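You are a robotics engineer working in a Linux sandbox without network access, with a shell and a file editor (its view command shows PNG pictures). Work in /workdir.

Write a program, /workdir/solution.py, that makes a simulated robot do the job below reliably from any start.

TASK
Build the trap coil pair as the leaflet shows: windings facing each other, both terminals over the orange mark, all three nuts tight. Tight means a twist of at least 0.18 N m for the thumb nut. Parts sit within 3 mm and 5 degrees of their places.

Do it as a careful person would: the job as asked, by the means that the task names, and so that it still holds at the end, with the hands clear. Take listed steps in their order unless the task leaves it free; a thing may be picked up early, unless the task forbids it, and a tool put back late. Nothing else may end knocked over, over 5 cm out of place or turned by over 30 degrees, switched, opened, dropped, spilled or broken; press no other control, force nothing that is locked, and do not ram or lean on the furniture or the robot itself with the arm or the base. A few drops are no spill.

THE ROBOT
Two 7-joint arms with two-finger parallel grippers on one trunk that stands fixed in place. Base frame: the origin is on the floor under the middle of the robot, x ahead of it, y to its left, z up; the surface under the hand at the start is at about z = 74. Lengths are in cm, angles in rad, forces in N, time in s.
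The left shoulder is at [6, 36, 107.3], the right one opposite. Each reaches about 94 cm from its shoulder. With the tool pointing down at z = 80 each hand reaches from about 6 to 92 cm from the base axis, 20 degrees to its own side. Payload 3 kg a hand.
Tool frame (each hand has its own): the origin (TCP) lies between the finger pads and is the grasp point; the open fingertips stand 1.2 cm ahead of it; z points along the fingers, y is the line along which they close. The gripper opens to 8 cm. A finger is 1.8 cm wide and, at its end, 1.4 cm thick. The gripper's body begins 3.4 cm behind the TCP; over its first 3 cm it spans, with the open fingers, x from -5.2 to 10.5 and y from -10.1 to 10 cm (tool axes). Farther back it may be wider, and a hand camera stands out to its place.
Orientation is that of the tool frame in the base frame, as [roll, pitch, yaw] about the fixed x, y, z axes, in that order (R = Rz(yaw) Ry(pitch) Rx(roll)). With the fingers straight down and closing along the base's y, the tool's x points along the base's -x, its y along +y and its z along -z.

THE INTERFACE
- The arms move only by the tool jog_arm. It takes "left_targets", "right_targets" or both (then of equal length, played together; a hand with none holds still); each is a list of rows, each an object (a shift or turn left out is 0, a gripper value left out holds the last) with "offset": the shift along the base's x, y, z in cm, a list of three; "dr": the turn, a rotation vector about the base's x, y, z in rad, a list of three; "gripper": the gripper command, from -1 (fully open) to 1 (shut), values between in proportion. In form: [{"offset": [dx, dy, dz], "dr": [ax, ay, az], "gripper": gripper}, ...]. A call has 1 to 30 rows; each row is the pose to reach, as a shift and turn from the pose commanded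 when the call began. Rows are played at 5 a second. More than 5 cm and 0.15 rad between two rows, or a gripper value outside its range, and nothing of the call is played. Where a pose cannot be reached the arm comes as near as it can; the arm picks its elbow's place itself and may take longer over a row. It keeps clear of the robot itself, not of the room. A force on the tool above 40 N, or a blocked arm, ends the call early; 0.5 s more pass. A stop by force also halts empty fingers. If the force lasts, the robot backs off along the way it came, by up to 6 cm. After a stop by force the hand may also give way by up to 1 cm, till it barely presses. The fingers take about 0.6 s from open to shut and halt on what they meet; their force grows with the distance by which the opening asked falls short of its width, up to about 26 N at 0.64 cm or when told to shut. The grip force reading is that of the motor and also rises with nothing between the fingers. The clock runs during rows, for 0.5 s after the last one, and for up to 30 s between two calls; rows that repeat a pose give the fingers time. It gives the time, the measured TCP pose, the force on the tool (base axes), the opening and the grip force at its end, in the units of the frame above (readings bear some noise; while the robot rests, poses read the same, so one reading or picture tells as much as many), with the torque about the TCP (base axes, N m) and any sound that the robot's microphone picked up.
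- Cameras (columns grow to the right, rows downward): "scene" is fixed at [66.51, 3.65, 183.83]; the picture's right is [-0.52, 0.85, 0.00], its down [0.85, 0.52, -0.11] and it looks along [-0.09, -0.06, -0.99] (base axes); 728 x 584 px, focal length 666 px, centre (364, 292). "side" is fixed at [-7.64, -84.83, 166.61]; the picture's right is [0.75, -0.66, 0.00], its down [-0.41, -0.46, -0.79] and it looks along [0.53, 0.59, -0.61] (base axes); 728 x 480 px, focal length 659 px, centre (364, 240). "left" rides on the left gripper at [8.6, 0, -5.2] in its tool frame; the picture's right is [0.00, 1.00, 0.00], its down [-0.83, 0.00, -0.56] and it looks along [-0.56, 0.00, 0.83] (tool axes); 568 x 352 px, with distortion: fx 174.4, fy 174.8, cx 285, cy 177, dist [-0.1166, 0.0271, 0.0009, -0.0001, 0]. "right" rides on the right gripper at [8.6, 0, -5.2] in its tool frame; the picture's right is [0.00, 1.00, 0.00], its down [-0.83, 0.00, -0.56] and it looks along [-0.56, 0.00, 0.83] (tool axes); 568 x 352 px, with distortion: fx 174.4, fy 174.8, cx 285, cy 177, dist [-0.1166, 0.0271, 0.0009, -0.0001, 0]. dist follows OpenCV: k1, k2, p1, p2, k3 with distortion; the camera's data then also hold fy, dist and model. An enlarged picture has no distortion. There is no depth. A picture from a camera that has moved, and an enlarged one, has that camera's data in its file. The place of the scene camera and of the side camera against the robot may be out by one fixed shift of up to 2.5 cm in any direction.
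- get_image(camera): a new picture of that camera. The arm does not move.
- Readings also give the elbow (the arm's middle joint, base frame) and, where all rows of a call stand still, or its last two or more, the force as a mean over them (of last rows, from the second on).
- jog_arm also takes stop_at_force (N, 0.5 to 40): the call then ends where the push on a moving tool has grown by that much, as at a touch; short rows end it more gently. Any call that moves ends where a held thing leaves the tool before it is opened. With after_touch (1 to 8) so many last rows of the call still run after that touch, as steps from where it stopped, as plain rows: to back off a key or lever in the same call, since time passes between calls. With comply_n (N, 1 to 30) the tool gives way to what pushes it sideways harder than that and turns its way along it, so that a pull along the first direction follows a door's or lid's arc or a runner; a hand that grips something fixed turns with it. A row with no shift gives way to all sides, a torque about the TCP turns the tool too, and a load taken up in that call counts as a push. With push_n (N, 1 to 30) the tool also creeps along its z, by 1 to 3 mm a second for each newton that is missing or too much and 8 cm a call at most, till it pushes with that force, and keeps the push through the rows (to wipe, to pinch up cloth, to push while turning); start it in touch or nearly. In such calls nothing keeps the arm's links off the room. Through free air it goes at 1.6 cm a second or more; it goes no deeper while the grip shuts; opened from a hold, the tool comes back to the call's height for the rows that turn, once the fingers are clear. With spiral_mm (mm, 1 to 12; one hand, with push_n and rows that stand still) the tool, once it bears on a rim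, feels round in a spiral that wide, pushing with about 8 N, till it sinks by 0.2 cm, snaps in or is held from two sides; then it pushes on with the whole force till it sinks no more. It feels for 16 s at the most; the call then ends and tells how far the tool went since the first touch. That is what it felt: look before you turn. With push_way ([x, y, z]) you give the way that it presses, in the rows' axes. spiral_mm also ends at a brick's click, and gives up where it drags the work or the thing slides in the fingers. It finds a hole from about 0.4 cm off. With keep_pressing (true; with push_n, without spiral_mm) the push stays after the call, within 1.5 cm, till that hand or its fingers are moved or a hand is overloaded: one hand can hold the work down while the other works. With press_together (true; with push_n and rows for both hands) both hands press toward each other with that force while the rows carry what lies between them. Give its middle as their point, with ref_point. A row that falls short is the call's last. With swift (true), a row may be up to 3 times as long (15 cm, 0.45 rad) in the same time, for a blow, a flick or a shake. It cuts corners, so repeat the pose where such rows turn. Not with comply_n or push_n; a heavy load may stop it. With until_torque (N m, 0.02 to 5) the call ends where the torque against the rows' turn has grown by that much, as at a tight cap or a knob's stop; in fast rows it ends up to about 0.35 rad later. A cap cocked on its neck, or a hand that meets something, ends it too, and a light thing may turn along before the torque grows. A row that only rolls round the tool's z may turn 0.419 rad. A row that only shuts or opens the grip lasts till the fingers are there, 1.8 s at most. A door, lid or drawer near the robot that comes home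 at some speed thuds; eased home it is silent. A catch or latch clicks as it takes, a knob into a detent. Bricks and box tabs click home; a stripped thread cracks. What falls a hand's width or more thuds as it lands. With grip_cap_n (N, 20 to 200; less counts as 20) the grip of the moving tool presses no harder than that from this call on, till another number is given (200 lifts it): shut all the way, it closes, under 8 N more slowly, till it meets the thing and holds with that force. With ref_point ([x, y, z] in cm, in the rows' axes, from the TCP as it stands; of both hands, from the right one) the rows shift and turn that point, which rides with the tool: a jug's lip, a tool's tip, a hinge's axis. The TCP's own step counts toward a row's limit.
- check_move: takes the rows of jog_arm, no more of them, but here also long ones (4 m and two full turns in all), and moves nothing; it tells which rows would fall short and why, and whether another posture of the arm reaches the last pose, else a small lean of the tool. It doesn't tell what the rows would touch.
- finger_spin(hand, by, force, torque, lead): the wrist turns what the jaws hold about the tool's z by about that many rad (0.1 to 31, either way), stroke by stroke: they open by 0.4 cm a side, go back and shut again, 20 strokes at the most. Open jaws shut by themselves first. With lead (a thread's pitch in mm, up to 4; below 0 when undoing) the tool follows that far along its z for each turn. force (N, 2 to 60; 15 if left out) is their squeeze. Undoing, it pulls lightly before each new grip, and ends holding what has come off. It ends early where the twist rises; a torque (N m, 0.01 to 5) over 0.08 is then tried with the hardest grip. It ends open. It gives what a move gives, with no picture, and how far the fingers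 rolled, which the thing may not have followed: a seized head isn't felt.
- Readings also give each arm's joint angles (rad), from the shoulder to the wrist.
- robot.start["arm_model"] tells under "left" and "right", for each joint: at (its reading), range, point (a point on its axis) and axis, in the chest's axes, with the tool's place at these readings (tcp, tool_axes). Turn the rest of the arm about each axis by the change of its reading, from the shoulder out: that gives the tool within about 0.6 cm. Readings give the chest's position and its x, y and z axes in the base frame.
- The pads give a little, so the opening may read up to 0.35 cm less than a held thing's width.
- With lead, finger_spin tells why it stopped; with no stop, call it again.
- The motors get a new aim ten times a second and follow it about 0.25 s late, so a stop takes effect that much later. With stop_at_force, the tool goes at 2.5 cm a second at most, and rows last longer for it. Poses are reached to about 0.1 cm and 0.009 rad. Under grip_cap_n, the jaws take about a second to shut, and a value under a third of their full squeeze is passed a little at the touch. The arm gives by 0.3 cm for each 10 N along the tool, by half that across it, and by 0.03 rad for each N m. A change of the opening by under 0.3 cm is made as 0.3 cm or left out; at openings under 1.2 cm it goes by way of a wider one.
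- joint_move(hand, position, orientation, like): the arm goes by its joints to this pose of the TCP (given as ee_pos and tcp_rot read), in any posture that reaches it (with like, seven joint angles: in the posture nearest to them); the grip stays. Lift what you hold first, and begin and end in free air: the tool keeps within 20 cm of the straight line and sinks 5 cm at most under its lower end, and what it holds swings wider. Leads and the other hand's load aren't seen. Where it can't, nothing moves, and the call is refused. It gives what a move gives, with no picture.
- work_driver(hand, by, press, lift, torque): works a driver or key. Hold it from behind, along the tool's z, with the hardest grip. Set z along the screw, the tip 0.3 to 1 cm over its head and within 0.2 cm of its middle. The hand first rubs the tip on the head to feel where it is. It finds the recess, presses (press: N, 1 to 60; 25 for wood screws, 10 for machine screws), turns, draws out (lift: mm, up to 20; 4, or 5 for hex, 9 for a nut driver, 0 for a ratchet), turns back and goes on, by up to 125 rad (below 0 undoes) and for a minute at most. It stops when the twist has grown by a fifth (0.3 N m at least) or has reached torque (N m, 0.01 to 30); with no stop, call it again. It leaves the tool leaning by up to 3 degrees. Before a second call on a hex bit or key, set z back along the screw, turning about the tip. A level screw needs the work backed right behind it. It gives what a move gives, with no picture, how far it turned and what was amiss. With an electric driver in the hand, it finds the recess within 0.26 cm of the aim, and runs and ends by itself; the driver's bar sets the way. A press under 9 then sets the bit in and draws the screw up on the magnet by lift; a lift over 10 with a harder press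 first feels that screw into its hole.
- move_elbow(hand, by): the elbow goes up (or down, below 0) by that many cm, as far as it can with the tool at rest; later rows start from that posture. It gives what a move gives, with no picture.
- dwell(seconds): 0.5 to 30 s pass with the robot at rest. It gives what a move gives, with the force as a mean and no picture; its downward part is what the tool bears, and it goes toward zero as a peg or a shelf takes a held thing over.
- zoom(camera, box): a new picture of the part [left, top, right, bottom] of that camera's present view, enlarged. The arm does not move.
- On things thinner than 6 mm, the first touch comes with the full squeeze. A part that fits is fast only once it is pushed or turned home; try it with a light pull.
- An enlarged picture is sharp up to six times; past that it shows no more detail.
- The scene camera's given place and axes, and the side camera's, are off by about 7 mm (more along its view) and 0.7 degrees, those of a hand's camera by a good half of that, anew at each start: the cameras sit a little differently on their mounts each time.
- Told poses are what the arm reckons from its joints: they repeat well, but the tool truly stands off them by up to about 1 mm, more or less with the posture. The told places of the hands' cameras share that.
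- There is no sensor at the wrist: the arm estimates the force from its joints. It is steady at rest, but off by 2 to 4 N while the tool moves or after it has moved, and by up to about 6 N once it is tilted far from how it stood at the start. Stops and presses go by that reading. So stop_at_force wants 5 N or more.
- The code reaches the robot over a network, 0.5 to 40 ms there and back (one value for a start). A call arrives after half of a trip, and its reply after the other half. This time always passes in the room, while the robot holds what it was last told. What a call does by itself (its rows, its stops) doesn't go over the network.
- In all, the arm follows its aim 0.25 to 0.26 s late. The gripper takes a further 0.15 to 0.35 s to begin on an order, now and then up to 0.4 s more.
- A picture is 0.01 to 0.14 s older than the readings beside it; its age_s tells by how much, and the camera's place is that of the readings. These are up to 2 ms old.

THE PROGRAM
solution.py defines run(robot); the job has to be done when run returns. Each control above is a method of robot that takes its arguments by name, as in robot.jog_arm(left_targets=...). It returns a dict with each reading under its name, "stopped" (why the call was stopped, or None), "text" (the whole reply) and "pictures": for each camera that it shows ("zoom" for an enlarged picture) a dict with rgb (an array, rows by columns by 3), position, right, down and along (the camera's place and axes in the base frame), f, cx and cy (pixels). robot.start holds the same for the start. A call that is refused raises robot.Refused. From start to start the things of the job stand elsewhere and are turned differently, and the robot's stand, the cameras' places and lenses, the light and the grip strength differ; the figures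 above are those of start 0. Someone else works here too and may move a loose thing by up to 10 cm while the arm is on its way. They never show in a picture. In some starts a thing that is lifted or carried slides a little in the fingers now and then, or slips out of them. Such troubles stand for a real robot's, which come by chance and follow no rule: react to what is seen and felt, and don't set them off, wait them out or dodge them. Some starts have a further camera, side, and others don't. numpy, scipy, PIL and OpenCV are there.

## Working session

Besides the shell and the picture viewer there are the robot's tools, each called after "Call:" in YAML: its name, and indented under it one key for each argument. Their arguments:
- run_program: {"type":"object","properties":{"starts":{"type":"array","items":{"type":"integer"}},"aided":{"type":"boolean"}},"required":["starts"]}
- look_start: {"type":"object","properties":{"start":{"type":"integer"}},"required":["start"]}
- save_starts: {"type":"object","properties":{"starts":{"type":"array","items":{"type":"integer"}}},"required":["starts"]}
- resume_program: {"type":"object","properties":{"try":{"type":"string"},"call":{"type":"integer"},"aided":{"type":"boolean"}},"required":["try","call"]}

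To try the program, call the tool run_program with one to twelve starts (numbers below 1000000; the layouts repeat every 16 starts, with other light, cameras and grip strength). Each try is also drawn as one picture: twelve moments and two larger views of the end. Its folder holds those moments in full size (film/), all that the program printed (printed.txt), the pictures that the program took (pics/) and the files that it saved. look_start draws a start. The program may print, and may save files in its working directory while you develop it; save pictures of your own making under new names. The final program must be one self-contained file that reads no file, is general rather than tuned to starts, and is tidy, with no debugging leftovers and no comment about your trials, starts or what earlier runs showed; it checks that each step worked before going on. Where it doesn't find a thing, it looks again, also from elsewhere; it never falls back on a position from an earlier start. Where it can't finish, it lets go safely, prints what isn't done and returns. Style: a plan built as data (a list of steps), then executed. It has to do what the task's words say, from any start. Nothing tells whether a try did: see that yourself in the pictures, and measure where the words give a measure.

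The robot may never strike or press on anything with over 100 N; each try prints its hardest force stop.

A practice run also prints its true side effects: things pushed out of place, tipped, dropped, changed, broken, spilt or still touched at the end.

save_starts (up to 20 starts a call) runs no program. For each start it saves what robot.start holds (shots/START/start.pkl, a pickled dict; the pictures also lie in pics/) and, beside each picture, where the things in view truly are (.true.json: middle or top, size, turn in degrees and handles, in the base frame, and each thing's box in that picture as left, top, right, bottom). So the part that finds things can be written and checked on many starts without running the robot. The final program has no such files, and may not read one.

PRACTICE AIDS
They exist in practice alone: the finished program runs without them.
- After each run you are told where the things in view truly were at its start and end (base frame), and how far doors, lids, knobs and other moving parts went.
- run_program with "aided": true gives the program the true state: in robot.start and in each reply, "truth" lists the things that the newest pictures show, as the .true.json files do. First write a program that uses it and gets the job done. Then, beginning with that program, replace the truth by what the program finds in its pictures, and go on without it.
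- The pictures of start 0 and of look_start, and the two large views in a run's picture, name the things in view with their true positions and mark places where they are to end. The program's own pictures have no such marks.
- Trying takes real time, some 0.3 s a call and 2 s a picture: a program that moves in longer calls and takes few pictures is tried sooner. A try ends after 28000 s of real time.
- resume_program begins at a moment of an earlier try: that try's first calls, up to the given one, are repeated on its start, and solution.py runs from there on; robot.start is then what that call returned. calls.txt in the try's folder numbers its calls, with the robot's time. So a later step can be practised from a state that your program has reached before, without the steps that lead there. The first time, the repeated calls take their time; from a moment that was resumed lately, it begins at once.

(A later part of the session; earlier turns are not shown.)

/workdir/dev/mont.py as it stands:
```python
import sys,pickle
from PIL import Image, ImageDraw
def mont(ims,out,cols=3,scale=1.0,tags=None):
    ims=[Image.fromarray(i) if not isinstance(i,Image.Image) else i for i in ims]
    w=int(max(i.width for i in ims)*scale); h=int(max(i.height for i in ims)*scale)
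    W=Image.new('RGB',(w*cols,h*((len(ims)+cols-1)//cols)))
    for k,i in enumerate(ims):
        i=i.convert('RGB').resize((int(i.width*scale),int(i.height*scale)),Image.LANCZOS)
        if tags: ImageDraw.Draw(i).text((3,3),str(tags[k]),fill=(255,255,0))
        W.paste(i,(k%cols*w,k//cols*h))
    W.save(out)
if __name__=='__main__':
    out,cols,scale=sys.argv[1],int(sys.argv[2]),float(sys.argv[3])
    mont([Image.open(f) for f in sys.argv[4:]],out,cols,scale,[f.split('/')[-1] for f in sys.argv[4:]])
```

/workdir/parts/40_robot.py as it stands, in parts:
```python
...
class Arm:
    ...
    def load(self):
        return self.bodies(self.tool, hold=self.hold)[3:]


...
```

```bash
cd /workdir && cat dev/hook.py dev/build.sh dev/t9.py dev/dv.py; ls dev
```

```text
# ======== dev only
import os, pickle, time, traceback, sys
np.set_printoptions(precision=2, suppress=True, linewidth=200)
_L = {'n': 0, 'clock': 0.0, 'truth': None, 'f': None}
def log(*a):
    if _L['f'] is None: _L['f'] = open('log.txt', 'w')
    print(f"[{_L['clock']:.0f}]", *a, file=_L['f'], flush=True)
def desc(T): return None if T is None else f"{T[:3,3]} {Rotation.from_matrix(T[:3,:3]).as_euler('xyz',degrees=True).round(1)}"
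def _name(shape):
    for k in KINDS:
        if k.shape is shape: return k.name.replace(' ', '_')
    return 'assembly'
def _overlay(view, shape, T, others):
    im = view.rgb.copy()
    if T is None: return im
    p, w = view.contour(shape, T, others, 5)
    if not len(p): return im
    W = apply(T, p); slack = max(1, .04 * view.pixels_per_cm(apply(T, shape.middle)))
    n, o, s = view.edge_offsets(W, w @ T[:3, :3].T, slack + .5)
    for q, ok in zip(view.project(W), (s > 0) & (abs(o) < slack)):
        cv2.circle(im, tuple(np.round(q * 16).astype(int).tolist()), 10, (0, 255, 255) if ok else (255, 0, 0), -1, cv2.LINE_AA, 4)
    return im
_fit = View.fit
def _fit2(self, shape, T, span, others=(), **kw):
    t = time.process_time(); f = _fit(self, shape, T, span, others, **kw); who = sys._getframe(1).f_code.co_name
    if who == 'confirm' and merit(f) > FOUND + .1: return f
    _L['n'] += 1; tag = f"{_L['n']:03d}_{who}_{_name(shape)}"
    cv2.imwrite(f'dbg_{tag}.jpg', _overlay(self, shape, f.pose if f.pose is not None else T, others)[..., ::-1])
    d = '' if f.pose is None else f"d{f.pose[:3,3]-T[:3,3]} r{np.degrees(rotvec(f.pose@inv(T))).round(1)}"
    log(' fit', tag, desc(f.pose), d, f'e{f.edges:.2f} c{f.colour:.2f} s{f.seen:.2f} m{merit(f):.2f} {time.process_time()-t:.1f}s')
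    if SAVE:
        pickle.dump(dict(pic=self.pic, mount=inv(self.told) @ self.camera, mat=self.mat, tool=self.blockers[0][1] if self.blockers else None, opening=self.opening,
                     name=_name(shape), seated=[(k.name, S) for k, S in _L['job'].bench.seated.values()], T=T, span=span, kw=kw, fit=tuple(f), truth=self.truth,
                     others=[(_name(s) if s is not FIXTURES else 'fixtures', P) for s, P in others]), open(f'dbg_{tag}.pkl', 'wb'))
    return f
View.fit = _fit2
_vinit = View.__init__
def _vinit2(self, picture, *a): _vinit(self, picture, *a); self.pic = picture; self.truth = _L['truth']; self.opening = None
View.__init__ = _vinit2
_cview = Camera.view
def _cview2(self, *a, **k):
    v = _cview(self, *a, **k); v.opening = self.arm.opening if self.arm else None; return v
Camera.view = _cview2
class _Robot:
    def __init__(s, r): s._r = r; s.start = r.start; s.Refused = r.Refused
    def __getattr__(s, name):
        def call(**kw):
            r = getattr(s._r, name)(**kw); _L['clock'] = r.get('clock', _L['clock']); _L['truth'] = r.get('truth')
            if name == 'check_move':
                _L['checks'] = _L.get('checks', 0) + 1
                if 'fall short' in r['text']: log('  veto', r['text'][:170].replace('\n', ' '))
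            if name in ('jog_arm', 'finger_spin'):
                _L['text'] = r['text']
                h = kw.get('hand') or ('left' if 'left_targets' in kw else 'right'); rows = kw.get(h + '_targets', [])
                o = {k: v for k, v in kw.items() if not k.endswith('targets')}
                extra = [l for l in r['text'].split('\n') if not l.startswith(('clock', 'left', 'right', 'chest', 'stops so far', 'stopped')) and l.strip()]
                if o or r['stopped'] or extra or (rows and 'gripper' in rows[0]) or VERBOSE:
                    log('  ', h[0], len(rows), o or '', r[h + '_ee_pos'], r[h + '_tcp_rot'], 'F', r[h + '_ft_force'], 'Tz', r[h + '_ft_torque'][2], 'op', r[h + '_opening'], (r['stopped'] or '')[:75].replace('the force on the tool changed by as much as was asked', 'TOUCH'), str(extra)[:300] if extra else '')
            return r
        return call
def _wrap(cls, name, show=None):
    f = getattr(cls, name)
    def g(self, *a, **k):
        log(name, show(self, *a) if show else ''); return f(self, *a, **k)
    setattr(cls, name, g)
_wrap(Job, 'pick', lambda s, m: f"{m.arm.side} {m.part.kind.name} {desc(m.part.pose)} tool {m.arm.coordinates(m.grasp)}")
for _n in ('insert', 'release', 'put_down', 'rearrange'): _wrap(Job, _n)
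_cg = Job.check_grip
def _cg2(self, arm):
    hold = arm.hold; old, f = hold.seen, self.fit_in_hand; box = []
    self.fit_in_hand = lambda a: box.append(f(a)) or box[0]
    try: _cg(self, arm)
    finally: del self.fit_in_hand
    eye = self.cameras[arm].seat[:3, 3]; b, n = (apply(T, hold.kind.shape.cloud) - eye for T in (old, box[0]))
    log('  grip change', hold.kind.name, box[0][:3, 3] - old[:3, 3], np.degrees(rotvec(box[0] @ inv(old))).round(1), 'img %.3f' % np.linalg.norm(np.cross(unit(b), n), axis=1).mean(), 'TAKEN' if hold.seen is not old else '')
Job.check_grip = _cg2
_of = Job.height_over_seat
def _of2(self, arm, name, kind, seat):
    o = _of(self, arm, name, kind, seat); log('  height', kind.name, round(o, 2), _nuts() if kind is NUT_KIND else ''); return o
Job.height_over_seat = _of2
def _nuts(word='nut'): return ' '.join(f"{t['centre']}y{t.get('yaw')}t{t.get('tilt')}" for t in (_L['truth'] or []) if word in t['name'] and 'stand' not in t['name'] and 'centre' in t)
_tw = Job.twist
def _tw2(self, arm):
    b = _tw(self, arm); self.cameras[arm].view(); log('  twist', round(b, 3), _nuts()); return b
Job.twist = _tw2
_gl = Arm.glide
def _gl2(self, T, step, **o):
    _gl(self, T, step, **o)
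    if not self.stopped and (np.linalg.norm(self.tool[:3, 3] - T[:3, 3]) > 0.5 or turned_by(self.tool, T) > 0.04):
        log('  SHORT', self.coordinates(T), self.coordinates(self.tool), 'str %.1f' % self.stretch(T), [l for l in _L['text'].split('\n') if l.startswith(self.side + '_j') or not l.startswith(('clock', 'left', 'right', 'chest'))])
Arm.glide = _gl2
_rd = Arm.read
def _rd2(self, reply):
    hold = self.hold
    try: _rd(self, reply)
    except Trouble:
        log('SLIP', hold.kind.name, 'tool', self.coordinates(self.tool), 'since grip %.1f' % (_L['clock'] - _L.get('t0', 0)), 'from', _L.get('p0'), [f.name for f in traceback.extract_stack()[::-1][2:7]])
        _L['job'].robot.dwell(seconds=1.5); _L['job'].cameras[self].view(); log('SLIP now', _nuts({'lower coil': 'trap', 'upper coil': 'trap'}.get(hold.kind.name, hold.kind.name)))
        raise
    if self.hold is None: _L['t0'] = _L['clock']; _L['p0'] = self.tool[:3, 3]
Arm.read = _rd2
_fm = fit_mount
def fit_mount(*a):
    m, T = _fm(*a); log('mount', m[:3, 3], np.degrees(rotvec(m)), desc(T)); return m, T
_bm = best_move
def best_move(*a):
    t = time.process_time(); m = _bm(*a); log(f'best_move {time.process_time()-t:.1f}s cost {m.cost:.1f} checks', _L.get('checks')); return m
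_attempt = attempt
def attempt(title, action, *arguments):
    _L['job'] = arguments[0]; log('==', title)
    def act(*a):
        try: action(*a)
        except Exception as e: log('TROUBLE', repr(e), ' < '.join(f.name for f in traceback.extract_tb(e.__traceback__)[::-1][:5])); raise
    return _attempt(title, act, *arguments)
_run = run
def run(robot):
    _run(_Robot(robot)); log('end')
SAVE, VERBOSE = True, False
#!/bin/bash
# build.sh [final | python line appended to the dev build]
cd /workdir
cat parts/*.py > solution.py
if [ "$1" != final ]; then cat dev/hook.py >> solution.py; echo "$1" >> solution.py; fi
python -c "import solution" && rm -rf __pycache__
from dv import *
class R:
    Refused=Exception
    def __init__(s,k): s.start=pickle.load(open(f'/workdir/shots/{k}/start.pkl','rb'))
    def check_move(s,**k): return {'text':'every row is in reach'}
def true_bench(k):
    th={}
    for f in glob.glob(f'/workdir/shots/{k}/pics/*.true.json'):
        for t in json.load(open(f))['things']:
            if 'centre' in t: th[t['name'],tuple(t['centre'])]=t
    b=Bench(); 
    for t in th.values():
        n=t['name']; c=t['centre']; Y=turn(z=t.get('yaw',0)*DEG); P=shift(c[0],c[1],TABLE)
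        if n=='coil base': b.things.append(Thing(BASE_KIND,P@Y@shift(0,-.5),BASE))
        if n=='trap coil':
            if t['tilt']>90: b.things.append(Thing(UPPER_COIL,P@Y@turn(z=np.pi)@shift(0,-.5),TURNED_COIL))
            else: b.things.append(Thing(LOWER_COIL,P@Y@shift(0,-.5),COIL))
        if n=='science cell': b.things.append(Thing(CELL_KIND,P@Y,CELL))
        if n=='coil spacer': b.things.append(Thing(SPACER_KIND,raised(P,.8),SPACER))
        if n=='spacer stand': b.things.append(Thing(STAND_KIND,P@Y,STAND))
        if n=='thumb nut': b.things.append(Thing(NUT_KIND,P,NUT))
        if n=='coil leaflet': b.things.append(Thing(LEAFLET_KIND,P@Y@turn(z=np.pi/2)@shift(-9.6),LEAFLET))
        if n=='green plug' and (b.corner is None or c[1]-73.2<b.corner[1,3]): b.corner=shift(c[0]-23.1,c[1]-73.2,TABLE)
    return b
if __name__=='__main__':
  for k in map(int,sys.argv[1:]):
    b=true_bench(k)
    if b.corner is None or not b.of(BASE_KIND): print(k,'incomplete'); continue
    job=Job(R(k)); job.bench=b
    for a in job.arms: a.tool=a.home
    out=[]; t=time.time()
    for st in PLAN[3:12]:
        name,kind,seat=st.arguments; parts=b.of(kind)
        if parts:
            m=best_move(b,job.arms,parts,seat_target(b.without(*parts),kind,seat))
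            out.append(f'{m.arm.side[0]}{m.cost:.1f}/{lean_of(m.grasp)/DEG:.0f}' if m.arm else 'NONE')
            if m.arm: b.things.remove(m.part)
        else: out.append('?')
        b.seat(name,kind,seat)
    site=Obstacles(b.bodies(b.base)); g=[]
    for s in STUDS:
        g.append(min(site.gaps([(HAND,b.base.pose@shift(*s,STACK_TOP+1.4)@S@DOWN)]).min() for S in axial(24)))
    print(k,out,np.round(g,1),len(b.of(LEAFLET_KIND)),f'{time.time()-t:.1f}s')
import sys,glob,pickle,time,json,os; sys.path.insert(0,'/workdir/dev')
for _f in sorted(glob.glob('/workdir/parts/*.py')): exec(compile(open(_f).read(),_f,'exec'),globals())
from mont import mont
np.set_printoptions(precision=3,suppress=True,linewidth=200)
def overlay(view,items,others=(),mag=1,crop=None):
    im=cv2.resize(view.rgb,None,fx=mag,fy=mag,interpolation=cv2.INTER_CUBIC) if mag!=1 else view.rgb.copy()
    allp=[]
    for shape,T in items:
        if T is None: continue
        p,w=view.contour(shape,T,others,4)
        if not len(p): continue
        W=apply(T,p); slack=max(1,.04*view.pixels_per_cm(apply(T,shape.middle)))
        n,o,s=view.edge_offsets(W,w@T[:3,:3].T,slack+.5); uv=view.project(W); allp.append(uv)
        for q,ok in zip((uv+.5)*mag-.5,(s>0)&(abs(o)<slack)):
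            cv2.circle(im,tuple(np.round(q*16).astype(int).tolist()),12,(0,255,255) if ok else (255,0,0),-1,cv2.LINE_AA,4)
    if crop and allp:
        uv=np.vstack(allp)*mag; c=(uv.min(0)+uv.max(0))/2
        im=cv2.getRectSubPix(im,crop,tuple(c.tolist()))
    return im
def desc(T): return None if T is None else (T[:3,3].round(2).tolist(),Rotation.from_matrix(T[:3,:3]).as_euler('xyz',degrees=True).round(1).tolist())
def fdesc(f): return f'{desc(f.pose)} e{f.edges:.2f} c{f.colour:.2f} n{f.seen}'

def load(f):
    d=pickle.load(open(f,'rb')); 
    hand=[(fingers_at(round(10*d['opening'])),d['tool']),(PALM,d['tool'])] if d['tool'] is not None else []
    v=View(d['pic'],d['mount'],d['mat'],hand)
    K={k.name:k for k in KINDS}
    asm=Shape(BASE,*((K[n].shape,S) for n,S in d['seated']))
    def sh(n): return FIXTURES if n=='fixtures' else asm if n=='assembly' else K[n.replace('_',' ')].shape
    d['shape']=sh(d['name']); d['oth']=[(sh(n),P) for n,P in d['others']]
    return v,d
build.sh
dv.py
geo0.py
hook.py
last.py
lib0.py
mont.py
t1.py
t2.py
t3.py
t4.py
t5.py
t6.py
t7.py
t8.py
t9.py
```

```bash
cd /workdir && for s in 0 1 2 7 11 13; do echo "=== $s"; grep -E "TROUBLE|SLIP|SHORT" runs/013_start$s/log.txt | cut -c1-260 | head -14; done
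```

```text
=== 0
[318] TROUBLE Trouble('the upper coil does not sit right in the right hand') fit_in_hand < <lambda> < check_grip < _cg2 < insert
[500] SLIP nut tool [ 62.03 -15.32  87.59   0.33  -0.11   4.41] since grip 6.8 from [ 81.26 -29.91  75.65] ['glide', '_gl2', 'move', 'travel', 'insert']
[502] SLIP now [62.2, -4.1, 84.0]y33.0t0 [65.1, -17.8, 74.7]y-75.0t0 [54.1, 3.0, 84.0]y151.0t0
[502] TROUBLE Trouble('the nut slipped out of the right hand') read < _rd2 < jog < glide < _gl2
[1069] TROUBLE Trouble('nut 1 does not come tight on the coil') tighten < act
[1592] TROUBLE Trouble('nut 1 does not come tight on the coil') tighten < act
[2108] TROUBLE Trouble('nut 1 does not come tight on the coil') tighten < act
[2591] TROUBLE Trouble('nut 1 does not come tight on the coil') tighten < act
[3128] TROUBLE Trouble('nut 1 does not come tight on the coil') tighten < act
=== 1
[190] TROUBLE Trouble('the spacer does not go down') work_down < insert < g < mount < act
[484] TROUBLE Trouble('neither hand can take the nut') rearrange < g < mount < act
[484] TROUBLE Trouble('neither hand can take the nut') rearrange < g < mount < act
[484] TROUBLE Trouble('neither hand can take the nut') rearrange < g < mount < act
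[484] TROUBLE Trouble('neither hand can take the nut') rearrange < g < mount < act
[484] TROUBLE Trouble('neither hand can take the nut') rearrange < g < mount < act
=== 2
[143] TROUBLE Trouble('the cell touched something above its place') insert < g < mount < act
[419] SLIP nut tool [ 68.75 -21.23  86.43   0.     0.     4.45] since grip 3.7 from [ 68.75 -21.21  75.43] ['glide', '_gl2', 'move', 'travel', 'insert']
[421] SLIP now [67.0, -15.9, 74.7]y-175.0t0 [66.4, 4.8, 74.7]y-159.0t0 [64.7, -21.6, 74.7]y170.0t180
[421] TROUBLE Trouble('the nut slipped out of the right hand') read < _rd2 < jog < glide < _gl2
[480] TROUBLE Trouble('nut 1 is not in its place') height_over_seat < _of2 < mount < act
[534] TROUBLE Trouble('cannot find: nut') survey < mount < act
[584] TROUBLE Trouble('cannot find: nut') survey < mount < act
[636] TROUBLE Trouble('cannot find: nut') survey < mount < act
=== 7
[187] TROUBLE Trouble('the spacer cannot be put in its place as it is held') aim < insert < g < mount < act
[231] TROUBLE Trouble('the spacer cannot be put in its place as it is held') aim < insert < g < mount < act
[276] TROUBLE Trouble('the spacer cannot be put in its place as it is held') aim < insert < g < mount < act
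[316] TROUBLE Trouble('the spacer cannot be put in its place as it is held') aim < insert < g < mount < act
[360] TROUBLE Trouble('the spacer cannot be put in its place as it is held') aim < insert < g < mount < act
=== 11
[72] TROUBLE Trouble('the left hand touched something on its way to the lower coil') pick < g < mount < act
[664]   SHORT [52.42 11.34 87.2  -0.   -0.    1.67] [52.27 11.27 88.24  0.   -0.    4.46] str 43.8 ['left_joint angles: [-0.864, 1.724, 1.663, 2.196, -1.644, 1.737, -3.646]', 'stops so far: 1, the hardest at 40 N']
[665]   SHORT [52.42 11.34 87.2  -0.   -0.    1.67] [52.25 11.3  88.23  0.01 -0.    4.46] str 43.8 ['left_joint angles: [-0.871, 1.592, 1.616, 2.196, -1.567, 1.627, -3.641]', 'stops so far: 1, the hardest at 40 N']
[665] TROUBLE Trouble('the left arm did not reach its pose') move < travel < tighten < act
[666]   SHORT [ 40.    52.   104.     0.    -0.     3.14] [52.24 11.3  88.24  0.01 -0.    4.46] str 33.6 ['left_joint angles: [-0.871, 1.593, 1.616, 2.196, -1.567, 1.627, -3.641]', 'stops so far: 1, the hardest at 40 N']
[667]   SHORT [ 40.    52.   104.     0.    -0.     3.14] [52.24 11.3  88.24  0.01 -0.    4.46] str 33.6 ['left_joint angles: [-0.871, 1.593, 1.616, 2.196, -1.567, 1.627, -3.641]', 'stops so far: 1, the hardest at 40 N']
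[667] TROUBLE Trouble('the left arm did not reach its pose') move < travel < park < lookouts < survey
[668]   SHORT [ 40.    52.   104.     0.    -0.     3.14] [52.24 11.3  88.24  0.01 -0.    4.46] str 33.6 ['left_joint angles: [-0.871, 1.593, 1.616, 2.196, -1.567, 1.627, -3.641]', 'stops so far: 1, the hardest at 40 N']
[668]   SHORT [ 40.    52.   104.     0.    -0.     3.14] [52.24 11.3  88.24  0.01 -0.    4.46] str 33.6 ['left_joint angles: [-0.871, 1.593, 1.616, 2.196, -1.567, 1.627, -3.641]', 'stops so far: 1, the hardest at 40 N']
[668] TROUBLE Trouble('the left arm did not reach its pose') move < travel < park < lookouts < survey
[669]   SHORT [ 40.    52.   104.     0.    -0.     3.14] [52.24 11.3  88.23  0.01 -0.    4.46] str 33.6 ['left_joint angles: [-0.871, 1.593, 1.616, 2.196, -1.567, 1.627, -3.641]', 'stops so far: 1, the hardest at 40 N']
[670]   SHORT [ 40.    52.   104.     0.    -0.     3.14] [52.24 11.3  88.24  0.01 -0.    4.46] str 33.6 ['left_joint angles: [-0.871, 1.593, 1.616, 2.196, -1.567, 1.627, -3.641]', 'stops so far: 1, the hardest at 40 N']
[670] TROUBLE Trouble('the left arm did not reach its pose') move < travel < park < lookouts < survey
[671]   SHORT [ 40.    52.   104.     0.    -0.     3.14] [52.24 11.3  88.23  0.01 -0.    4.46] str 33.6 ['left_joint angles: [-0.871, 1.593, 1.616, 2.196, -1.567, 1.627, -3.641]', 'stops so far: 1, the hardest at 40 N']
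=== 13
[324] TROUBLE Trouble('the upper coil cannot be put in its place as it is held') aim < insert < g < mount < act
[460] SLIP nut tool [76.62 -2.37 85.25  0.12 -0.12  3.93] since grip 3.7 from [76.63 -2.39 75.59] ['glide', '_gl2', 'move', 'travel', 'insert']
[462] SLIP now [53.0, -5.4, 84.0]y133.0t0 [76.7, -2.3, 74.7]y0.0t0 [70.6, -6.5, 74.7]y165.0t0
[462] TROUBLE Trouble('the nut slipped out of the right hand') read < _rd2 < jog < glide < _gl2
[492] SLIP nut tool [71.4  -5.39 87.56  0.12 -0.13  3.92] since grip 5.4 from [76.7  -2.19 75.58] ['glide', '_gl2', 'move', 'travel', 'insert']
[494] SLIP now [53.0, -5.4, 84.0]y133.0t0 [74.3, -3.6, 74.7]y0.0t0 [70.6, -6.5, 74.7]y165.0t0
[494] TROUBLE Trouble('the nut slipped out of the right hand') read < _rd2 < jog < glide < _gl2
[678]   SHORT [52.98 -5.31 87.2  -0.   -0.    4.69] [53.   -5.29 88.16  0.   -0.    7.14] str 47.3 ['right_joint angles: [1.854, 1.583, -1.609, 2.07, 1.567, 1.609, 2.073]']
[680]   SHORT [52.98 -5.31 87.2  -0.   -0.    4.69] [53.   -5.3  88.16  0.   -0.    7.14] str 47.3 ['right_joint angles: [1.854, 1.583, -1.609, 2.07, 1.569, 1.609, 2.072]']
[680] TROUBLE Trouble('the right arm did not reach its pose') move < travel < tighten < act
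[680] TROUBLE Refused('row 2 steps farther than a row can; nothing moved') _answer < call < call < jog < glide
[681] TROUBLE Refused('row 2 steps farther than a row can; nothing moved') _answer < call < call < jog < glide
[682] TROUBLE Refused('row 2 steps farther than a row can; nothing moved') _answer < call < call < jog < glide
[683] TROUBLE Refused('row 2 steps farther than a row can; nothing moved') _answer < call < call < jog < glide
```

```bash
cd /workdir && for s in 0 1 2 7 11 13; do echo "=== $s"; grep -E "grip change" runs/013_start$s/log.txt | cut -c1-160 | head -14; done; grep -n veto runs/013_start7/log.txt | cut -c1-260 | head -12;  grep -n veto runs/013_start1/log.txt | cut -c1-260 | head
```

```text
=== 0
[88]   grip change lower coil [0.22 0.   0.03] [-0.8 -0.1  0.9] img 0.182 TAKEN
[135]   grip change cell [ 0.13 -0.01 -0.03] [0.1 2.  0.2] img 0.052 
[181]   grip change spacer [ 0.   -0.02 -0.02] [ 0.3 -0.4 -0. ] img 0.013 
[226]   grip change spacer [-0.01  0.   -0.05] [0.1 0.1 0. ] img 0.049 
[272]   grip change spacer [ 0.02  0.04 -0.03] [-0.4  0.1  0. ] img 0.028 
[366]   grip change upper coil [ 0.1  -0.14  0.51] [5.3 1.1 0.3] img 0.502 TAKEN
[411]   grip change nut [ 0.04  0.02 -0.04] [-0.1  1.5 -0. ] img 0.032 
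[453]   grip change nut [-0.05 -0.06 -0.11] [0.2 2.7 0.1] img 0.149 TAKEN
[528]   grip change nut [-0.08 -0.05 -0.02] [0.4 0.2 0.2] img 0.077 TAKEN
=== 1
[87]   grip change lower coil [-0.01  0.05  0.03] [-0.1  0.  -0.3] img 0.041 
[132]   grip change cell [ 0.04 -0.02  0.02] [-0.   0.3  0.1] img 0.038 
[174]   grip change spacer [ 0.09  0.02 -0.01] [-0.5  7.5  0.2] img 0.085 TAKEN
[238]   grip change spacer [0.08 0.06 0.02] [-0.4  0.1  0. ] img 0.076 TAKEN
[286]   grip change spacer [-0.04  0.02  0.11] [ 0.  1. -0.] img 0.036 
[332]   grip change spacer [-0.05  0.04  0.04] [-0.5  1.7  0.1] img 0.039 
[385]   grip change upper coil [-0.04 -0.07  0.02] [ 0.3 -0.1 -0.2] img 0.073 TAKEN
[426]   grip change nut [-0.01 -0.02 -0.02] [0.7 1.5 0. ] img 0.036 
[468]   grip change nut [-0.09 -0.01  0.1 ] [ 0.4  0.2 -0. ] img 0.029 
=== 2
[85]   grip change lower coil [ 0.12 -0.04  0.13] [-0.8  2.5  0.5] img 0.194 TAKEN
[134]   grip change cell [-1.22 -0.    0.74] [ 0.4 -5.6  0.1] img 0.347 TAKEN
[192]   grip change cell [0.02 0.04 0.59] [-1.   1.3  0.3] img 0.416 TAKEN
[241]   grip change spacer [-0.02  0.01  0.04] [-0.1  0.2 -0. ] img 0.010 
[282]   grip change spacer [-0.02  0.01  0.09] [-0.1  1.4 -0. ] img 0.023 
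[328]   grip change spacer [-0.05 -0.02  0.04] [0.  1.4 0.1] img 0.058 
[378]   grip change upper coil [-0.04 -0.04  0.17] [ 1.7 -0.1  0. ] img 0.145 TAKEN
[451]   grip change nut [ 0.1  -0.05 -0.05] [0.9 2.  0.1] img 0.044 
=== 7
[92]   grip change lower coil [-0.05  0.02 -0.  ] [-0.   0.2  0.1] img 0.046 
[142]   grip change cell [ 0.02  0.09 -0.02] [-0.1  1.  -0.2] img 0.087 TAKEN
=== 11
[192]   grip change lower coil [ 0.19 -0.09  0.08] [0.5 1.3 1.2] img 0.200 TAKEN
[249]   grip change cell [0.05 0.04 0.04] [-0.1 -0.2  0.5] img 0.081 TAKEN
[296]   grip change spacer [-0.07  0.05  0.13] [-0.4  1.3 -0.1] img 0.039 
[344]   grip change spacer [-0.    0.01  0.07] [-0.3  0.9 -0. ] img 0.031 
[392]   grip change spacer [ 0.07  0.01 -0.05] [ 0.1 -0.8 -0. ] img 0.034 
[438]   grip change upper coil [ 0.16  0.11 -0.01] [ 0.2 -0.1  0. ] img 0.171 TAKEN
[483]   grip change nut [-0.15  0.01  0.11] [ 0.1  0.1 -0. ] img 0.017 
[522]   grip change nut [ 0.05  0.01 -0.06] [-0.   1.7 -0. ] img 0.034 
[566]   grip change nut [ 0.21  0.03 -0.04] [-0.2  1.1 -0. ] img 0.087 TAKEN
=== 13
[86]   grip change lower coil [ 0.01 -0.13 -0.06] [0.5 2.  1.2] img 0.165 TAKEN
[138]   grip change cell [0.03 0.03 0.14] [ 0.   4.2 -0.3] img 0.086 TAKEN
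[185]   grip change spacer [-0.01 -0.01  0.01] [-0.  0. -0.] img 0.015 
[230]   grip change spacer [-0.06 -0.05  0.1 ] [ 0.4 -0.1  0. ] img 0.050 
[278]   grip change spacer [-0.   -0.06 -0.02] [ 0.5 -1.8 -0. ] img 0.054 
[376]   grip change upper coil [-0.06 -0.04  0.03] [-0.4  0.2 -0.1] img 0.037 
[420]   grip change nut [-0.02 -0.02  0.11] [0.6 1.8 0. ] img 0.071 TAKEN
[524]   grip change nut [-0.02 -0.01 -0.03] [0.  1.2 0. ] img 0.044 
[570]   grip change nut [0.08 0.09 0.02] [ 0.1 -0.3 -0.2] img 0.108 TAKEN
58:[117]   veto left hand would fall short: row 8, 9 (row 8: joint 7 at its end (1 is at the shoulder); short by 1.1 cm and 0.873 rad; another posture of the arm reaches the last pose)
90:[187]   veto left hand would fall short: row 7, 8, 9 (row 7: joint 1 at its end (1 is at the shoulder); short by 3.6 cm and 0.017 rad; another posture of the arm reaches the last pose
91:[187]   veto left hand would fall short: row 7, 8, 9 (row 7: joint 1 at its end (1 is at the shoulder); short by 3.7 cm and 0.0 rad; another posture of the arm reaches the last pose)
92:[187]   veto left hand would fall short: row 7, 8, 9 (row 7: joint 1 at its end (1 is at the shoulder); short by 3.6 cm and 0.052 rad; another posture of the arm reaches the last pose
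93:[187]   veto left hand would fall short: row 7, 8, 9 (row 7: joint 1 at its end (1 is at the shoulder); short by 3.7 cm and 0.035 rad; another posture of the arm reaches the last pose
94:[187]   veto left hand would fall short: row 7, 8, 9 (row 7: joint 1 at its end (1 is at the shoulder); short by 3.7 cm and 0.07 rad; another posture of the arm reaches the last pose)
95:[187]   veto left hand would fall short: row 7, 8, 9 (row 7: joint 1 at its end (1 is at the shoulder); short by 3.7 cm and 0.087 rad; another posture of the arm reaches the last pose
96:[187]   veto left hand would fall short: row 7, 8, 9 (row 7: joint 1 at its end (1 is at the shoulder); short by 3.9 cm and 0.105 rad; another posture of the arm reaches the last pose
97:[187]   veto left hand would fall short: row 7, 8, 9 (row 7: joint 1 at its end (1 is at the shoulder); short by 3.8 cm and 0.14 rad; another posture of the arm reaches the last pose)
98:[187]   veto left hand would fall short: row 7, 8, 9 (row 7: joint 1 at its end (1 is at the shoulder); short by 3.7 cm and 0.122 rad; another posture of the arm reaches the last pose
99:[187]   veto left hand would fall short: row 7, 8, 9 (row 7: joint 1 at its end (1 is at the shoulder); short by 3.9 cm and 0.175 rad; another posture of the arm reaches the last pose
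100:[187]   veto left hand would fall short: row 6, 7, 8, 9 (row 6: joint 1 at its end (1 is at the shoulder); short by 0.4 cm and 0.017 rad; another posture of the arm reaches the last p
58:[109]   veto right hand would fall short: row 8, 9 (row 8: joint 7 at its end (1 is at the shoulder); short by 0.9 cm and 0.75 rad; another posture of the arm reaches the last pose)
243:[484]   veto left hand would fall short: row 8, 9 (row 8: joint 7 at its end (1 is at the shoulder); short by 1.9 cm and 1.222 rad; another posture of the arm reaches the last pose)
245:[484]   veto left hand would fall short: row 8, 9 (row 8: joint 7 at its end (1 is at the shoulder); short by 1.9 cm and 1.222 rad; another posture of the arm reaches the last pose)
247:[484]   veto left hand would fall short: row 8, 9 (row 8: joint 7 at its end (1 is at the shoulder); short by 1.9 cm and 1.222 rad; another posture of the arm reaches the last pose)
249:[484]   veto left hand would fall short: row 8, 9 (row 8: joint 7 at its end (1 is at the shoulder); short by 1.9 cm and 1.222 rad; another posture of the arm reaches the last pose)
251:[484]   veto left hand would fall short: row 8, 9 (row 8: joint 7 at its end (1 is at the shoulder); short by 1.9 cm and 1.222 rad; another posture of the arm reaches the last pose)
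253:[484]   veto left hand would fall short: row 8, 9 (row 8: joint 7 at its end (1 is at the shoulder); short by 1.9 cm and 1.222 rad; another posture of the arm reaches the last pose)
255:[484]   veto left hand would fall short: row 8, 9 (row 8: joint 7 at its end (1 is at the shoulder); short by 1.9 cm and 1.222 rad; another posture of the arm reaches the last pose)
257:[484]   veto left hand would fall short: row 8, 9 (row 8: joint 7 at its end (1 is at the shoulder); short by 1.9 cm and 1.222 rad; another posture of the arm reaches the last pose)
281:[484]   veto left hand would fall short: row 8, 9 (row 8: joint 7 at its end (1 is at the shoulder); short by 1.9 cm and 1.222 rad; another posture of the arm reaches the last pose)
```

```bash
cd /workdir && python -c "
import pickle,numpy as np
d=pickle.load(open('shots/0/start.pkl','rb'))
print(d.keys())
for s in ('left','right'):
    m=d['arm_model'][s]
    for k,v in m.items(): print(s,k,v)
"; sed -n 78,92p runs/013_start7/log.txt | cut -c1-330; ls runs/013_start7 | head -20; head -c 1500 runs/013_start7/calls.txt
```

```text
dict_keys(['stopped', 'text', 'clock', 'left_ee_pos', 'left_tcp_rot', 'left_ft_force', 'left_ft_torque', 'left_opening', 'left_grasp_force', 'left_joint angles', 'left_elbow', 'right_ee_pos', 'right_tcp_rot', 'right_ft_force', 'right_ft_torque', 'right_opening', 'right_grasp_force', 'right_joint angles', 'right_elbow', 'chest position', 'chest axes', 'pictures', 'arm_model'])
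left at [0.16511, 0.1665, 0.08727, 1.95494, -0.01676, 1.02137, 0.26023]
left range [[-2.86234, 2.86234], [-1.72788, 1.72788], [-2.86234, 2.86234], [0.10472, 3.03687], [-2.86234, 2.86234], [-0.57596, 3.12414], [-3.64774, 2.07694]]
left point [[6.0, 36.0, 0.0], [6.0, 36.0, 0.0], [11.17, 35.14, 31.16], [19.04, 33.1, 29.8], [54.88, 23.71, 16.77], [54.88, 23.71, 16.77], [63.38, 21.45, 6.06]]
left axis [[0.0, 0.0, -1.0], [0.1643, 0.9864, 0.0], [-0.1635, 0.0272, -0.9862], [0.2484, 0.9686, -0.0144], [-0.8239, 0.2191, 0.5226], [0.2569, 0.9664, -0.0002], [0.0006, 0.0, 1.0]]
left slides [False, False, False, False, False, False, False]
left tcp [63.38, 21.45, -3.94]
left tool_axes [[-1.0, -0.0005, 0.0006], [-0.0005, 1.0, 0.0], [-0.0006, 0.0, -1.0]]
right at [0.11362, 0.02915, 0.08674, 1.97973, -0.00384, 1.13272, 0.20089]
right range [[-2.86234, 2.86234], [-1.72788, 1.72788], [-2.86234, 2.86234], [0.10472, 3.03687], [-2.86234, 2.86234], [-0.57596, 3.12414], [-3.64774, 2.07694]]
right point [[6.0, -36.0, 0.0], [6.0, -36.0, 0.0], [6.91, -35.9, 31.59], [14.99, -34.25, 31.35], [52.5, -26.62, 22.54], [52.5, -26.62, 22.54], [61.12, -24.86, 11.84]]
right axis [[0.0, 0.0, 1.0], [-0.1133, 0.9936, 0.0], [0.0289, 0.0033, 0.9996], [-0.199, 0.98, 0.0025], [0.8873, 0.1813, -0.424], [-0.2006, 0.9797, -0.0009], [0.0003, -0.0009, -1.0]]
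right slides [False, False, False, False, False, False, False]
right tcp [61.13, -24.87, 1.84]
right tool_axes [[-1.0, -0.001, -0.0003], [-0.001, 1.0, -0.0009], [0.0003, -0.0009, -1.0]]
[161]   height cell 0.07 
[161] == put on spacer 1
[170] best_move 1.3s cost 0.6 checks 43
[170] pick left spacer [74.05 22.58 74.8 ] [  0.    0.  108.9] tool [74.05 22.58 80.6   0.   -0.    2.16]
[174]    l 2  [40.03, 52.0, 104.03] [-3.138, -0.007, 3.141] F [-0.2, -1.1, 0.8] Tz -0.03 op 3.04  
[177]  fit 046_measure_spacer [73.99 22.59 74.8 ] [  0.    0.  108.9] d[-0.06  0.01  0.  ] r[0. 0. 0.] e0.86 c0.98 s0.86 m0.85 0.1s
[183]    l 10 {'stop_at_force': 12} [74.07, 22.57, 80.63] [3.14, 0.002, 2.163] F [0.5, 0.2, 1.9] Tz 0.04 op 3.04  
[183]  fit 047_measure_spacer [73.9  22.83 74.8 ] [  0.    0.  108.9] d[-0.09  0.23  0.  ] r[0. 0. 0.] e0.74 c0.87 s0.85 m0.68 0.1s
[185]    l 2  [73.91, 22.8, 80.65] [-3.136, -0.002, 2.162] F [-0.1, -0.3, 0.9] Tz 0.0 op 1.52  
[185]  fit 048_measure_spacer [74.12 22.54 74.8 ] [  0.    0.  108.9] d[ 0.22 -0.29  0.  ] r[0. 0. 0.] e0.76 c0.83 s0.76 m0.68 0.0s
[185]  fit 049_fit_in_hand_spacer [73.99 22.65 74.91] [ -0.8  -0.8 -56.1] d[-0.13  0.11  0.11] r[-1.1  0.2  0. ] e0.93 c0.88 s0.89 m0.86 0.1s
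[187] insert 
[187]   veto left hand would fall short: row 7, 8, 9 (row 7: joint 1 at its end (1 is at the shoulder); short by 3.6 cm and 0.017 rad; another posture of the arm reaches the last pose
[187]   veto left hand would fall short: row 7, 8, 9 (row 7: joint 1 at its end (1 is at the shoulder); short by 3.7 cm and 0.0 rad; another posture of the arm reaches the last pose)
[187]   veto left hand would fall short: row 7, 8, 9 (row 7: joint 1 at its end (1 is at the shoulder); short by 3.6 cm and 0.052 rad; another posture of the arm reaches the last pose
calls.txt
dbg_001_search_upper_coil.jpg
dbg_001_search_upper_coil.pkl
dbg_002_search_lower_coil.jpg
dbg_002_search_lower_coil.pkl
dbg_003_calibrate_lower_coil.jpg
dbg_003_calibrate_lower_coil.pkl
dbg_004_calibrate_lower_coil.jpg
dbg_004_calibrate_lower_coil.pkl
dbg_005_calibrate_lower_coil.jpg
dbg_005_calibrate_lower_coil.pkl
dbg_006_calibrate_lower_coil.jpg
dbg_006_calibrate_lower_coil.pkl
dbg_007_calibrate_lower_coil.jpg
dbg_007_calibrate_lower_coil.pkl
dbg_008_confirm_lower_coil.jpg
dbg_008_confirm_lower_coil.pkl
dbg_009_confirm_lower_coil.jpg
dbg_009_confirm_lower_coil.pkl
dbg_010_search_lower_coil.jpg
1 3.2 s jog_arm
2 5.9 s jog_arm
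3 5.9 s zoom
4 6.0 s zoom
5 6.4 s zoom
6 10.2 s jog_arm
7 10.3 s zoom
8 14.0 s jog_arm
9 14.0 s zoom
10 15.7 s jog_arm
11 15.8 s zoom
12 19.6 s jog_arm
13 23.1 s jog_arm
14 23.1 s zoom
15 24.9 s jog_arm
16 25.0 s zoom
17 28.9 s jog_arm
18 28.9 s zoom
19 29.2 s zoom
20 29.4 s zoom
21 33.0 s jog_arm
22 33.0 s zoom
23 36.7 s jog_arm
24 36.8 s zoom
25 38.5 s jog_arm
26 38.5 s zoom
27 42.2 s jog_arm
28 45.7 s jog_arm
29 45.7 s zoom
30 47.5 s jog_arm
31 47.5 s zoom
32 53.1 s jog_arm
33 53.2 s zoom
34 53.2 s zoom
35 53.6 s zoom
36 54.1 s zoom
37 54.7 s zoom
38 54.9 s zoom
39 55.2 s zoom
40 55.5 s zoom
41 56.3 s zoom
42 56.6 s zoom
43 56.7 s zoom
44 56.9 s zoom
45 57.0 s zoom
46 57.2 s zoom
47 57.3 s zoom
48 57.4 s zoom
49 58.1 s check_move
50 58.2 s check_move
51 58.2 s check_move
52 58.3 s check_move
53 58.4 s check_move
54 58.5 s check_move
55 58.6 s check_move
56 58.6 s check_move
57 58.7 s check_move
58 58.8 s check_move
59 58.8 s check_move
60 58.8 s check_move
61 58.9 s check_move
62 59.0 s check_move
63 59.0 s check_move
64 59.1 s check_move
65 59.1 s check_move
66 59.2 s check_move
67 59.2 s check_move
68 59.3 s check_move
69 60.2 s check_move
70 60.4 s check_move
71 60.5 s check_move
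72 60.6 s check_move
73 60.6 s check_move
74 60.7 s check_move
75 60.7 s check_move
76 60.8 s check_move
77 61.0 s check_move
78 61.4 s check_move
79 61.5 s check_move
80 61.5 s check_move
81 63.0 s jog_arm
82 68.5 s jog_arm
83 68.5 s zoom
84 70.4 s jog_arm
85 75
```

```bash
cd /workdir && grep -n -A30 "== tighten nut 1" runs/013_start13/log.txt | cut -c1-420 | head -50
```

```text
297:[586] == tighten nut 1
298-[594]    r 2  [39.99, -51.99, 103.96] [-3.14, -0.002, -3.138] F [0.1, -0.6, 0.2] Tz -0.02 op 4.0  
299-[598]  fit 114_height_over_seat_assembly [59.18 -5.47 74.  ] [ 0.   0.  88.5] d[-0.03  0.05  0.  ] r[0.  0.  0.2] e0.66 c0.83 s0.97 m0.59 1.1s
300-[598]  fit 115_height_over_seat_nut [52.95 -5.3  83.24] [ 0.   0.2 88.5] d[-0.03  0.01  0.24] r[-0.2  0.  -0. ] e0.83 c0.99 s0.77 m0.83 0.0s
301-[598]   height nut 0.54 [53.0, -5.4, 84.0]y133.0t0 [62.2, -11.1, 84.0]y14.0t0 [62.5, -0.3, 84.0]y89.0t0
302-[602]    r 8 {'stop_at_force': 12} [53.01, -5.39, 84.69] [-3.14, -0.003, -1.595] F [0.3, 0.7, -0.4] Tz -0.11 op 4.0  
303-[672]    r 0 {'hand': 'right', 'by': 25, 'force': 15, 'torque': 0.3, 'lead': 1.0} [53.06, -5.43, 84.36] [3.138, -0.012, 1.349] F [0.8, -0.3, 0.4] Tz -0.02 op 3.89  ['fingers rolled: 19.024', 'strokes: 7']
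304-[678]   SHORT [52.98 -5.31 87.2  -0.   -0.    4.69] [53.   -5.29 88.16  0.   -0.    7.14] str 47.3 ['right_joint angles: [1.854, 1.583, -1.609, 2.07, 1.567, 1.609, 2.073]']
305-[680]   SHORT [52.98 -5.31 87.2  -0.   -0.    4.69] [53.   -5.3  88.16  0.   -0.    7.14] str 47.3 ['right_joint angles: [1.854, 1.583, -1.609, 2.07, 1.569, 1.609, 2.072]']
306-[680] TROUBLE Trouble('the right arm did not reach its pose') move < travel < tighten < act
307-[680] == making safe
308:[680] == tighten nut 1
309-[680] TROUBLE Refused('row 2 steps farther than a row can; nothing moved') _answer < call < call < jog < glide
310-[680] == making safe
311:[680] == tighten nut 1
312-[681] TROUBLE Refused('row 2 steps farther than a row can; nothing moved') _answer < call < call < jog < glide
313-[681] == making safe
314:[681] == tighten nut 1
315-[682] TROUBLE Refused('row 2 steps farther than a row can; nothing moved') _answer < call < call < jog < glide
316-[682] == making safe
317:[682] == tighten nut 1
318-[683] TROUBLE Refused('row 2 steps farther than a row can; nothing moved') _answer < call < call < jog < glide
319-[683] == making safe
320-[683] == taking the hands away
321-[683] TROUBLE Refused('row 2 steps farther than a row can; nothing moved') _answer < call < call < jog < glide
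322-[683] end
```

```bash
cd /workdir && grep -n -A70 "== tighten nut 1" runs/013_start0/log.txt | grep -E "hand|twist|height nut" | cut -c1-400 | head -36; grep -h "finger_spin\|'hand'" runs/00[3-7]*/printed.txt | cut -c1-400 | head -20
```

```text
274-[549]   height nut 0.62 [62.2, -4.1, 84.0]y33.0t0 [52.0, -7.5, 84.0]y-26.0t0 [54.1, 3.0, 84.0]y151.0t0
276-[621]    r 0 {'hand': 'right', 'by': 25, 'force': 15, 'torque': 0.3, 'lead': 1.0} [62.13, -4.02, 84.44] [-3.14, -0.009, 1.364] F [-0.6, 0.7, 0.6] Tz -0.05 op 3.89  ['fingers rolled: 18.85', 'strokes: 7']
279-[630]   height nut 0.29 [62.2, -4.1, 83.7]y33.0t0 [52.0, -7.5, 84.0]y-26.0t0 [54.1, 3.0, 84.0]y151.0t0
281-[699]    r 0 {'hand': 'right', 'by': 25, 'force': 15, 'torque': 0.3, 'lead': 1.0} [62.12, -4.05, 84.1] [3.134, 0.007, 1.364] F [0.3, 0.5, -0.3] Tz -0.02 op 3.89  ['fingers rolled: 18.85', 'strokes: 7']
284-[708]   height nut -0.02 [62.2, -4.1, 83.4]y33.0t0 [52.0, -7.5, 84.0]y-26.0t0 [54.1, 3.0, 84.0]y151.0t0
286-[780]    r 0 {'hand': 'right', 'by': 25, 'force': 15, 'torque': 0.3, 'lead': 1.0} [62.28, -4.28, 84.15] [3.141, -0.005, 2.109] F [-0.1, 0.9, -0.4] Tz 0.1 op 3.89  ['fingers rolled: 11.764', 'strokes: 8']
289-[787]   height nut -0.01 [62.2, -4.2, 83.4]y14.0t0 [52.0, -7.5, 84.0]y-27.0t0 [54.2, 3.0, 84.0]y151.0t0
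291-[850]    r 0 {'hand': 'right', 'by': 25, 'force': 15, 'torque': 0.3, 'lead': 1.0} [62.19, -4.17, 83.99] [3.142, -0.004, 2.622] F [-0.5, -0.1, 0.1] Tz -0.07 op 3.98 the twist at the wrist rose to the torque asked for ['fingers rolled: 8.186', 'strokes: 8']
294-[856]   height nut -0.02 [62.3, -4.3, 83.4]y15.0t0 [52.0, -7.5, 84.0]y-27.0t0 [54.3, 3.0, 84.0]y151.0t0
297-[868]    r 24 {'until_torque': 0.3} [62.26, -4.19, 84.08] [-3.141, 0.0, -2.142] F [1.5, -0.4, -0.6] Tz 0.09 op 2.48 stopped in row 14 (right hand): the torque grew by the amount asked; the co 
299-[869]   twist -0.06 [62.3, -4.3, 83.4]y14.0t0 [52.0, -7.5, 84.0]y-27.0t0 [54.3, 2.9, 84.0]y151.0t0
300-[923]    r 0 {'hand': 'right', 'by': 25, 'force': 15, 'torque': 0.3, 'lead': 1.0} [62.29, -4.25, 84.03] [-3.142, 0.002, 3.07] F [0.0, 0.6, -0.8] Tz 0.01 op 3.89 the twist at the wrist rose to the torque asked for ['fingers rolled: 10.42', 'strokes: 6']
303-[928]   height nut -0.0 [62.3, -4.3, 83.4]y13.0t0 [52.1, -7.6, 84.0]y-27.0t0 [54.4, 2.9, 84.0]y150.0t0
306-[941]    r 24 {'until_torque': 0.3} [62.31, -4.25, 84.15] [-3.142, 0.0, -2.136] F [1.2, 0.3, 1.5] Tz 0.01 op 2.46 stopped in row 14 (right hand): the torque grew by the amount asked; the co 
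308-[942]   twist -0.01 [62.3, -4.3, 83.4]y12.0t0 [52.1, -7.6, 84.0]y-27.0t0 [54.4, 2.9, 84.0]y150.0t0
309-[971]    r 0 {'hand': 'right', 'by': 25, 'force': 15, 'torque': 0.3, 'lead': 1.0} [62.33, -4.26, 84.15] [-3.142, 0.0, -2.195] F [0.8, 0.8, 0.1] Tz 0.13 op 3.86 the twist at the wrist rose to the torque asked for ['fingers rolled: 3.176', 'strokes: 4']
312-[975]   height nut -0.01 [62.3, -4.3, 83.4]y11.0t0 [52.1, -7.6, 84.0]y-27.0t0 [54.4, 2.9, 84.0]y150.0t0
317-[993]   twist -0.07 [62.3, -4.4, 83.4]y10.0t0 [52.1, -7.6, 84.0]y-27.0t0 [54.4, 2.9, 84.0]y150.0t0
318-[1060]    r 0 {'hand': 'right', 'by': 25, 'force': 15, 'torque': 0.3, 'lead': 1.0} [62.39, -4.4, 84.14] [-3.14, -0.012, 1.342] F [-0.2, 0.7, 0.6] Tz -0.03 op 4.03  ['fingers rolled: 18.151', 'strokes: 7']
325-[1079]   height nut -0.02 [62.4, -4.4, 83.4]y9.0t0 [52.2, -7.6, 84.0]y-27.0t0 [54.5, 2.9, 84.0]y150.0t0
327-[1114]    r 0 {'hand': 'right', 'by': 25, 'force': 15, 'torque': 0.3, 'lead': 1.0} [62.4, -4.36, 84.2] [3.141, 0.004, 2.995] F [-0.5, 1.0, 0.0] Tz 0.07 op 3.98 the twist at the wrist rose to the torque asked for ['fingers rolled: 4.538', 'strokes: 4']
330-[1120]   height nut -0.01 [62.4, -4.4, 83.4]y9.0t0 [52.2, -7.6, 84.0]y-28.0t0 [54.6, 2.9, 84.0]y150.0t0
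335-[1138]   twist -0.11 [62.5, -4.5, 83.4]y8.0t0 [52.2, -7.6, 84.0]y-28.0t0 [54.6, 2.9, 84.0]y150.0t0
336-[1166]    r 0 {'hand': 'right', 'by': 25, 'force': 15, 'torque': 0.3, 'lead': 1.0} [62.45, -4.38, 84.05] [-3.141, 0.0, -2.777] F [0.3, 0.4, 0.4] Tz -0.11 op 3.98 the twist at the wrist rose to the torque asked for ['fingers rolled: 3.351', 'strokes: 4']
339-[1171]   height nut -0.02 [62.5, -4.5, 83.4]y8.0t0 [52.2, -7.6, 84.0]y-28.0t0 [54.6, 2.9, 84.0]y150.0t0
344-[1191]   twist 0.0 [62.5, -4.5, 83.4]y7.0t0 [52.2, -7.6, 84.0]y-28.0t0 [54.6, 2.9, 84.0]y150.0t0
345-[1261]    r 0 {'hand': 'right', 'by': 25, 'force': 15, 'torque': 0.3, 'lead': 1.0} [62.49, -4.47, 84.14] [-3.141, 0.0, -0.659] F [1.3, 1.7, -0.4] Tz 0.02 op 3.98  ['fingers rolled: 11.746', 'strokes: 8']
348-[1266]   height nut -0.01 [62.5, -4.5, 83.4]y6.0t0 [52.2, -7.6, 84.0]y-28.0t0 [54.7, 2.8, 84.0]y150.0t0
350-[1348]    r 0 {'hand': 'right', 'by': 25, 'force': 15, 'torque': 0.3, 'lead': 1.0} [62.58, -4.5, 83.98] [3.142, -0.009, -2.82] F [0.6, 0.8, 0.0] Tz 0.03 op 3.98  ['fingers rolled: 13.596', 'strokes: 9']
353-[1352]   height nut 0.01 [62.6, -4.6, 83.4]y4.0t0 [52.3, -7.6, 84.0]y-28.0t0 [54.8, 2.8, 84.0]y149.0t0
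355-[1423]    r 0 {'hand': 'right', 'by': 25, 'force': 15, 'torque': 0.3, 'lead': 1.0} [62.49, -4.62, 83.99] [-3.141, 0.0, -2.799] F [1.1, 0.2, -0.3] Tz 0.1 op 3.89  ['fingers rolled: 13.596', 'strokes: 7']
358-[1427]   height nut 0.0 [62.6, -4.7, 83.4]y3.0t0 [52.3, -7.6, 84.0]y-29.0t0 [54.9, 2.8, 84.0]y149.0t0
360-[1499]    r 0 {'hand': 'right', 'by': 25, 'force': 15, 'torque': 0.3, 'lead': 1.0} [62.57, -4.66, 84.09] [3.142, -0.002, -2.365] F [0.0, -1.1, 0.1] Tz 0.06 op 3.89 the twist at the wrist rose to the torque asked for ['fingers rolled: 9.983', 'strokes: 8']
363-[1503]   height nut -0.04 [62.6, -4.7, 83.4]y2.0t0 [52.3, -7.6, 84.0]y-29.0t0 [54.9, 2.8, 84.0]y149.0t0
368-[1520]   twist -0.03 [62.6, -4.7, 83.4]y2.0t0 [52.3, -7.6, 84.0]y-29.0t0 [54.9, 2.8, 84.0]y149.0t0
369-[1583]    r 0 {'hand': 'right', 'by': 25, 'force': 15, 'torque': 0.3, 'lead': 1.0} [62.67, -4.78, 84.05] [-3.141, 0.006, 1.483] F [1.2, 0.7, -0.4] Tz 0.08 op 4.05  ['fingers rolled: 14.835', 'strokes: 7']
```

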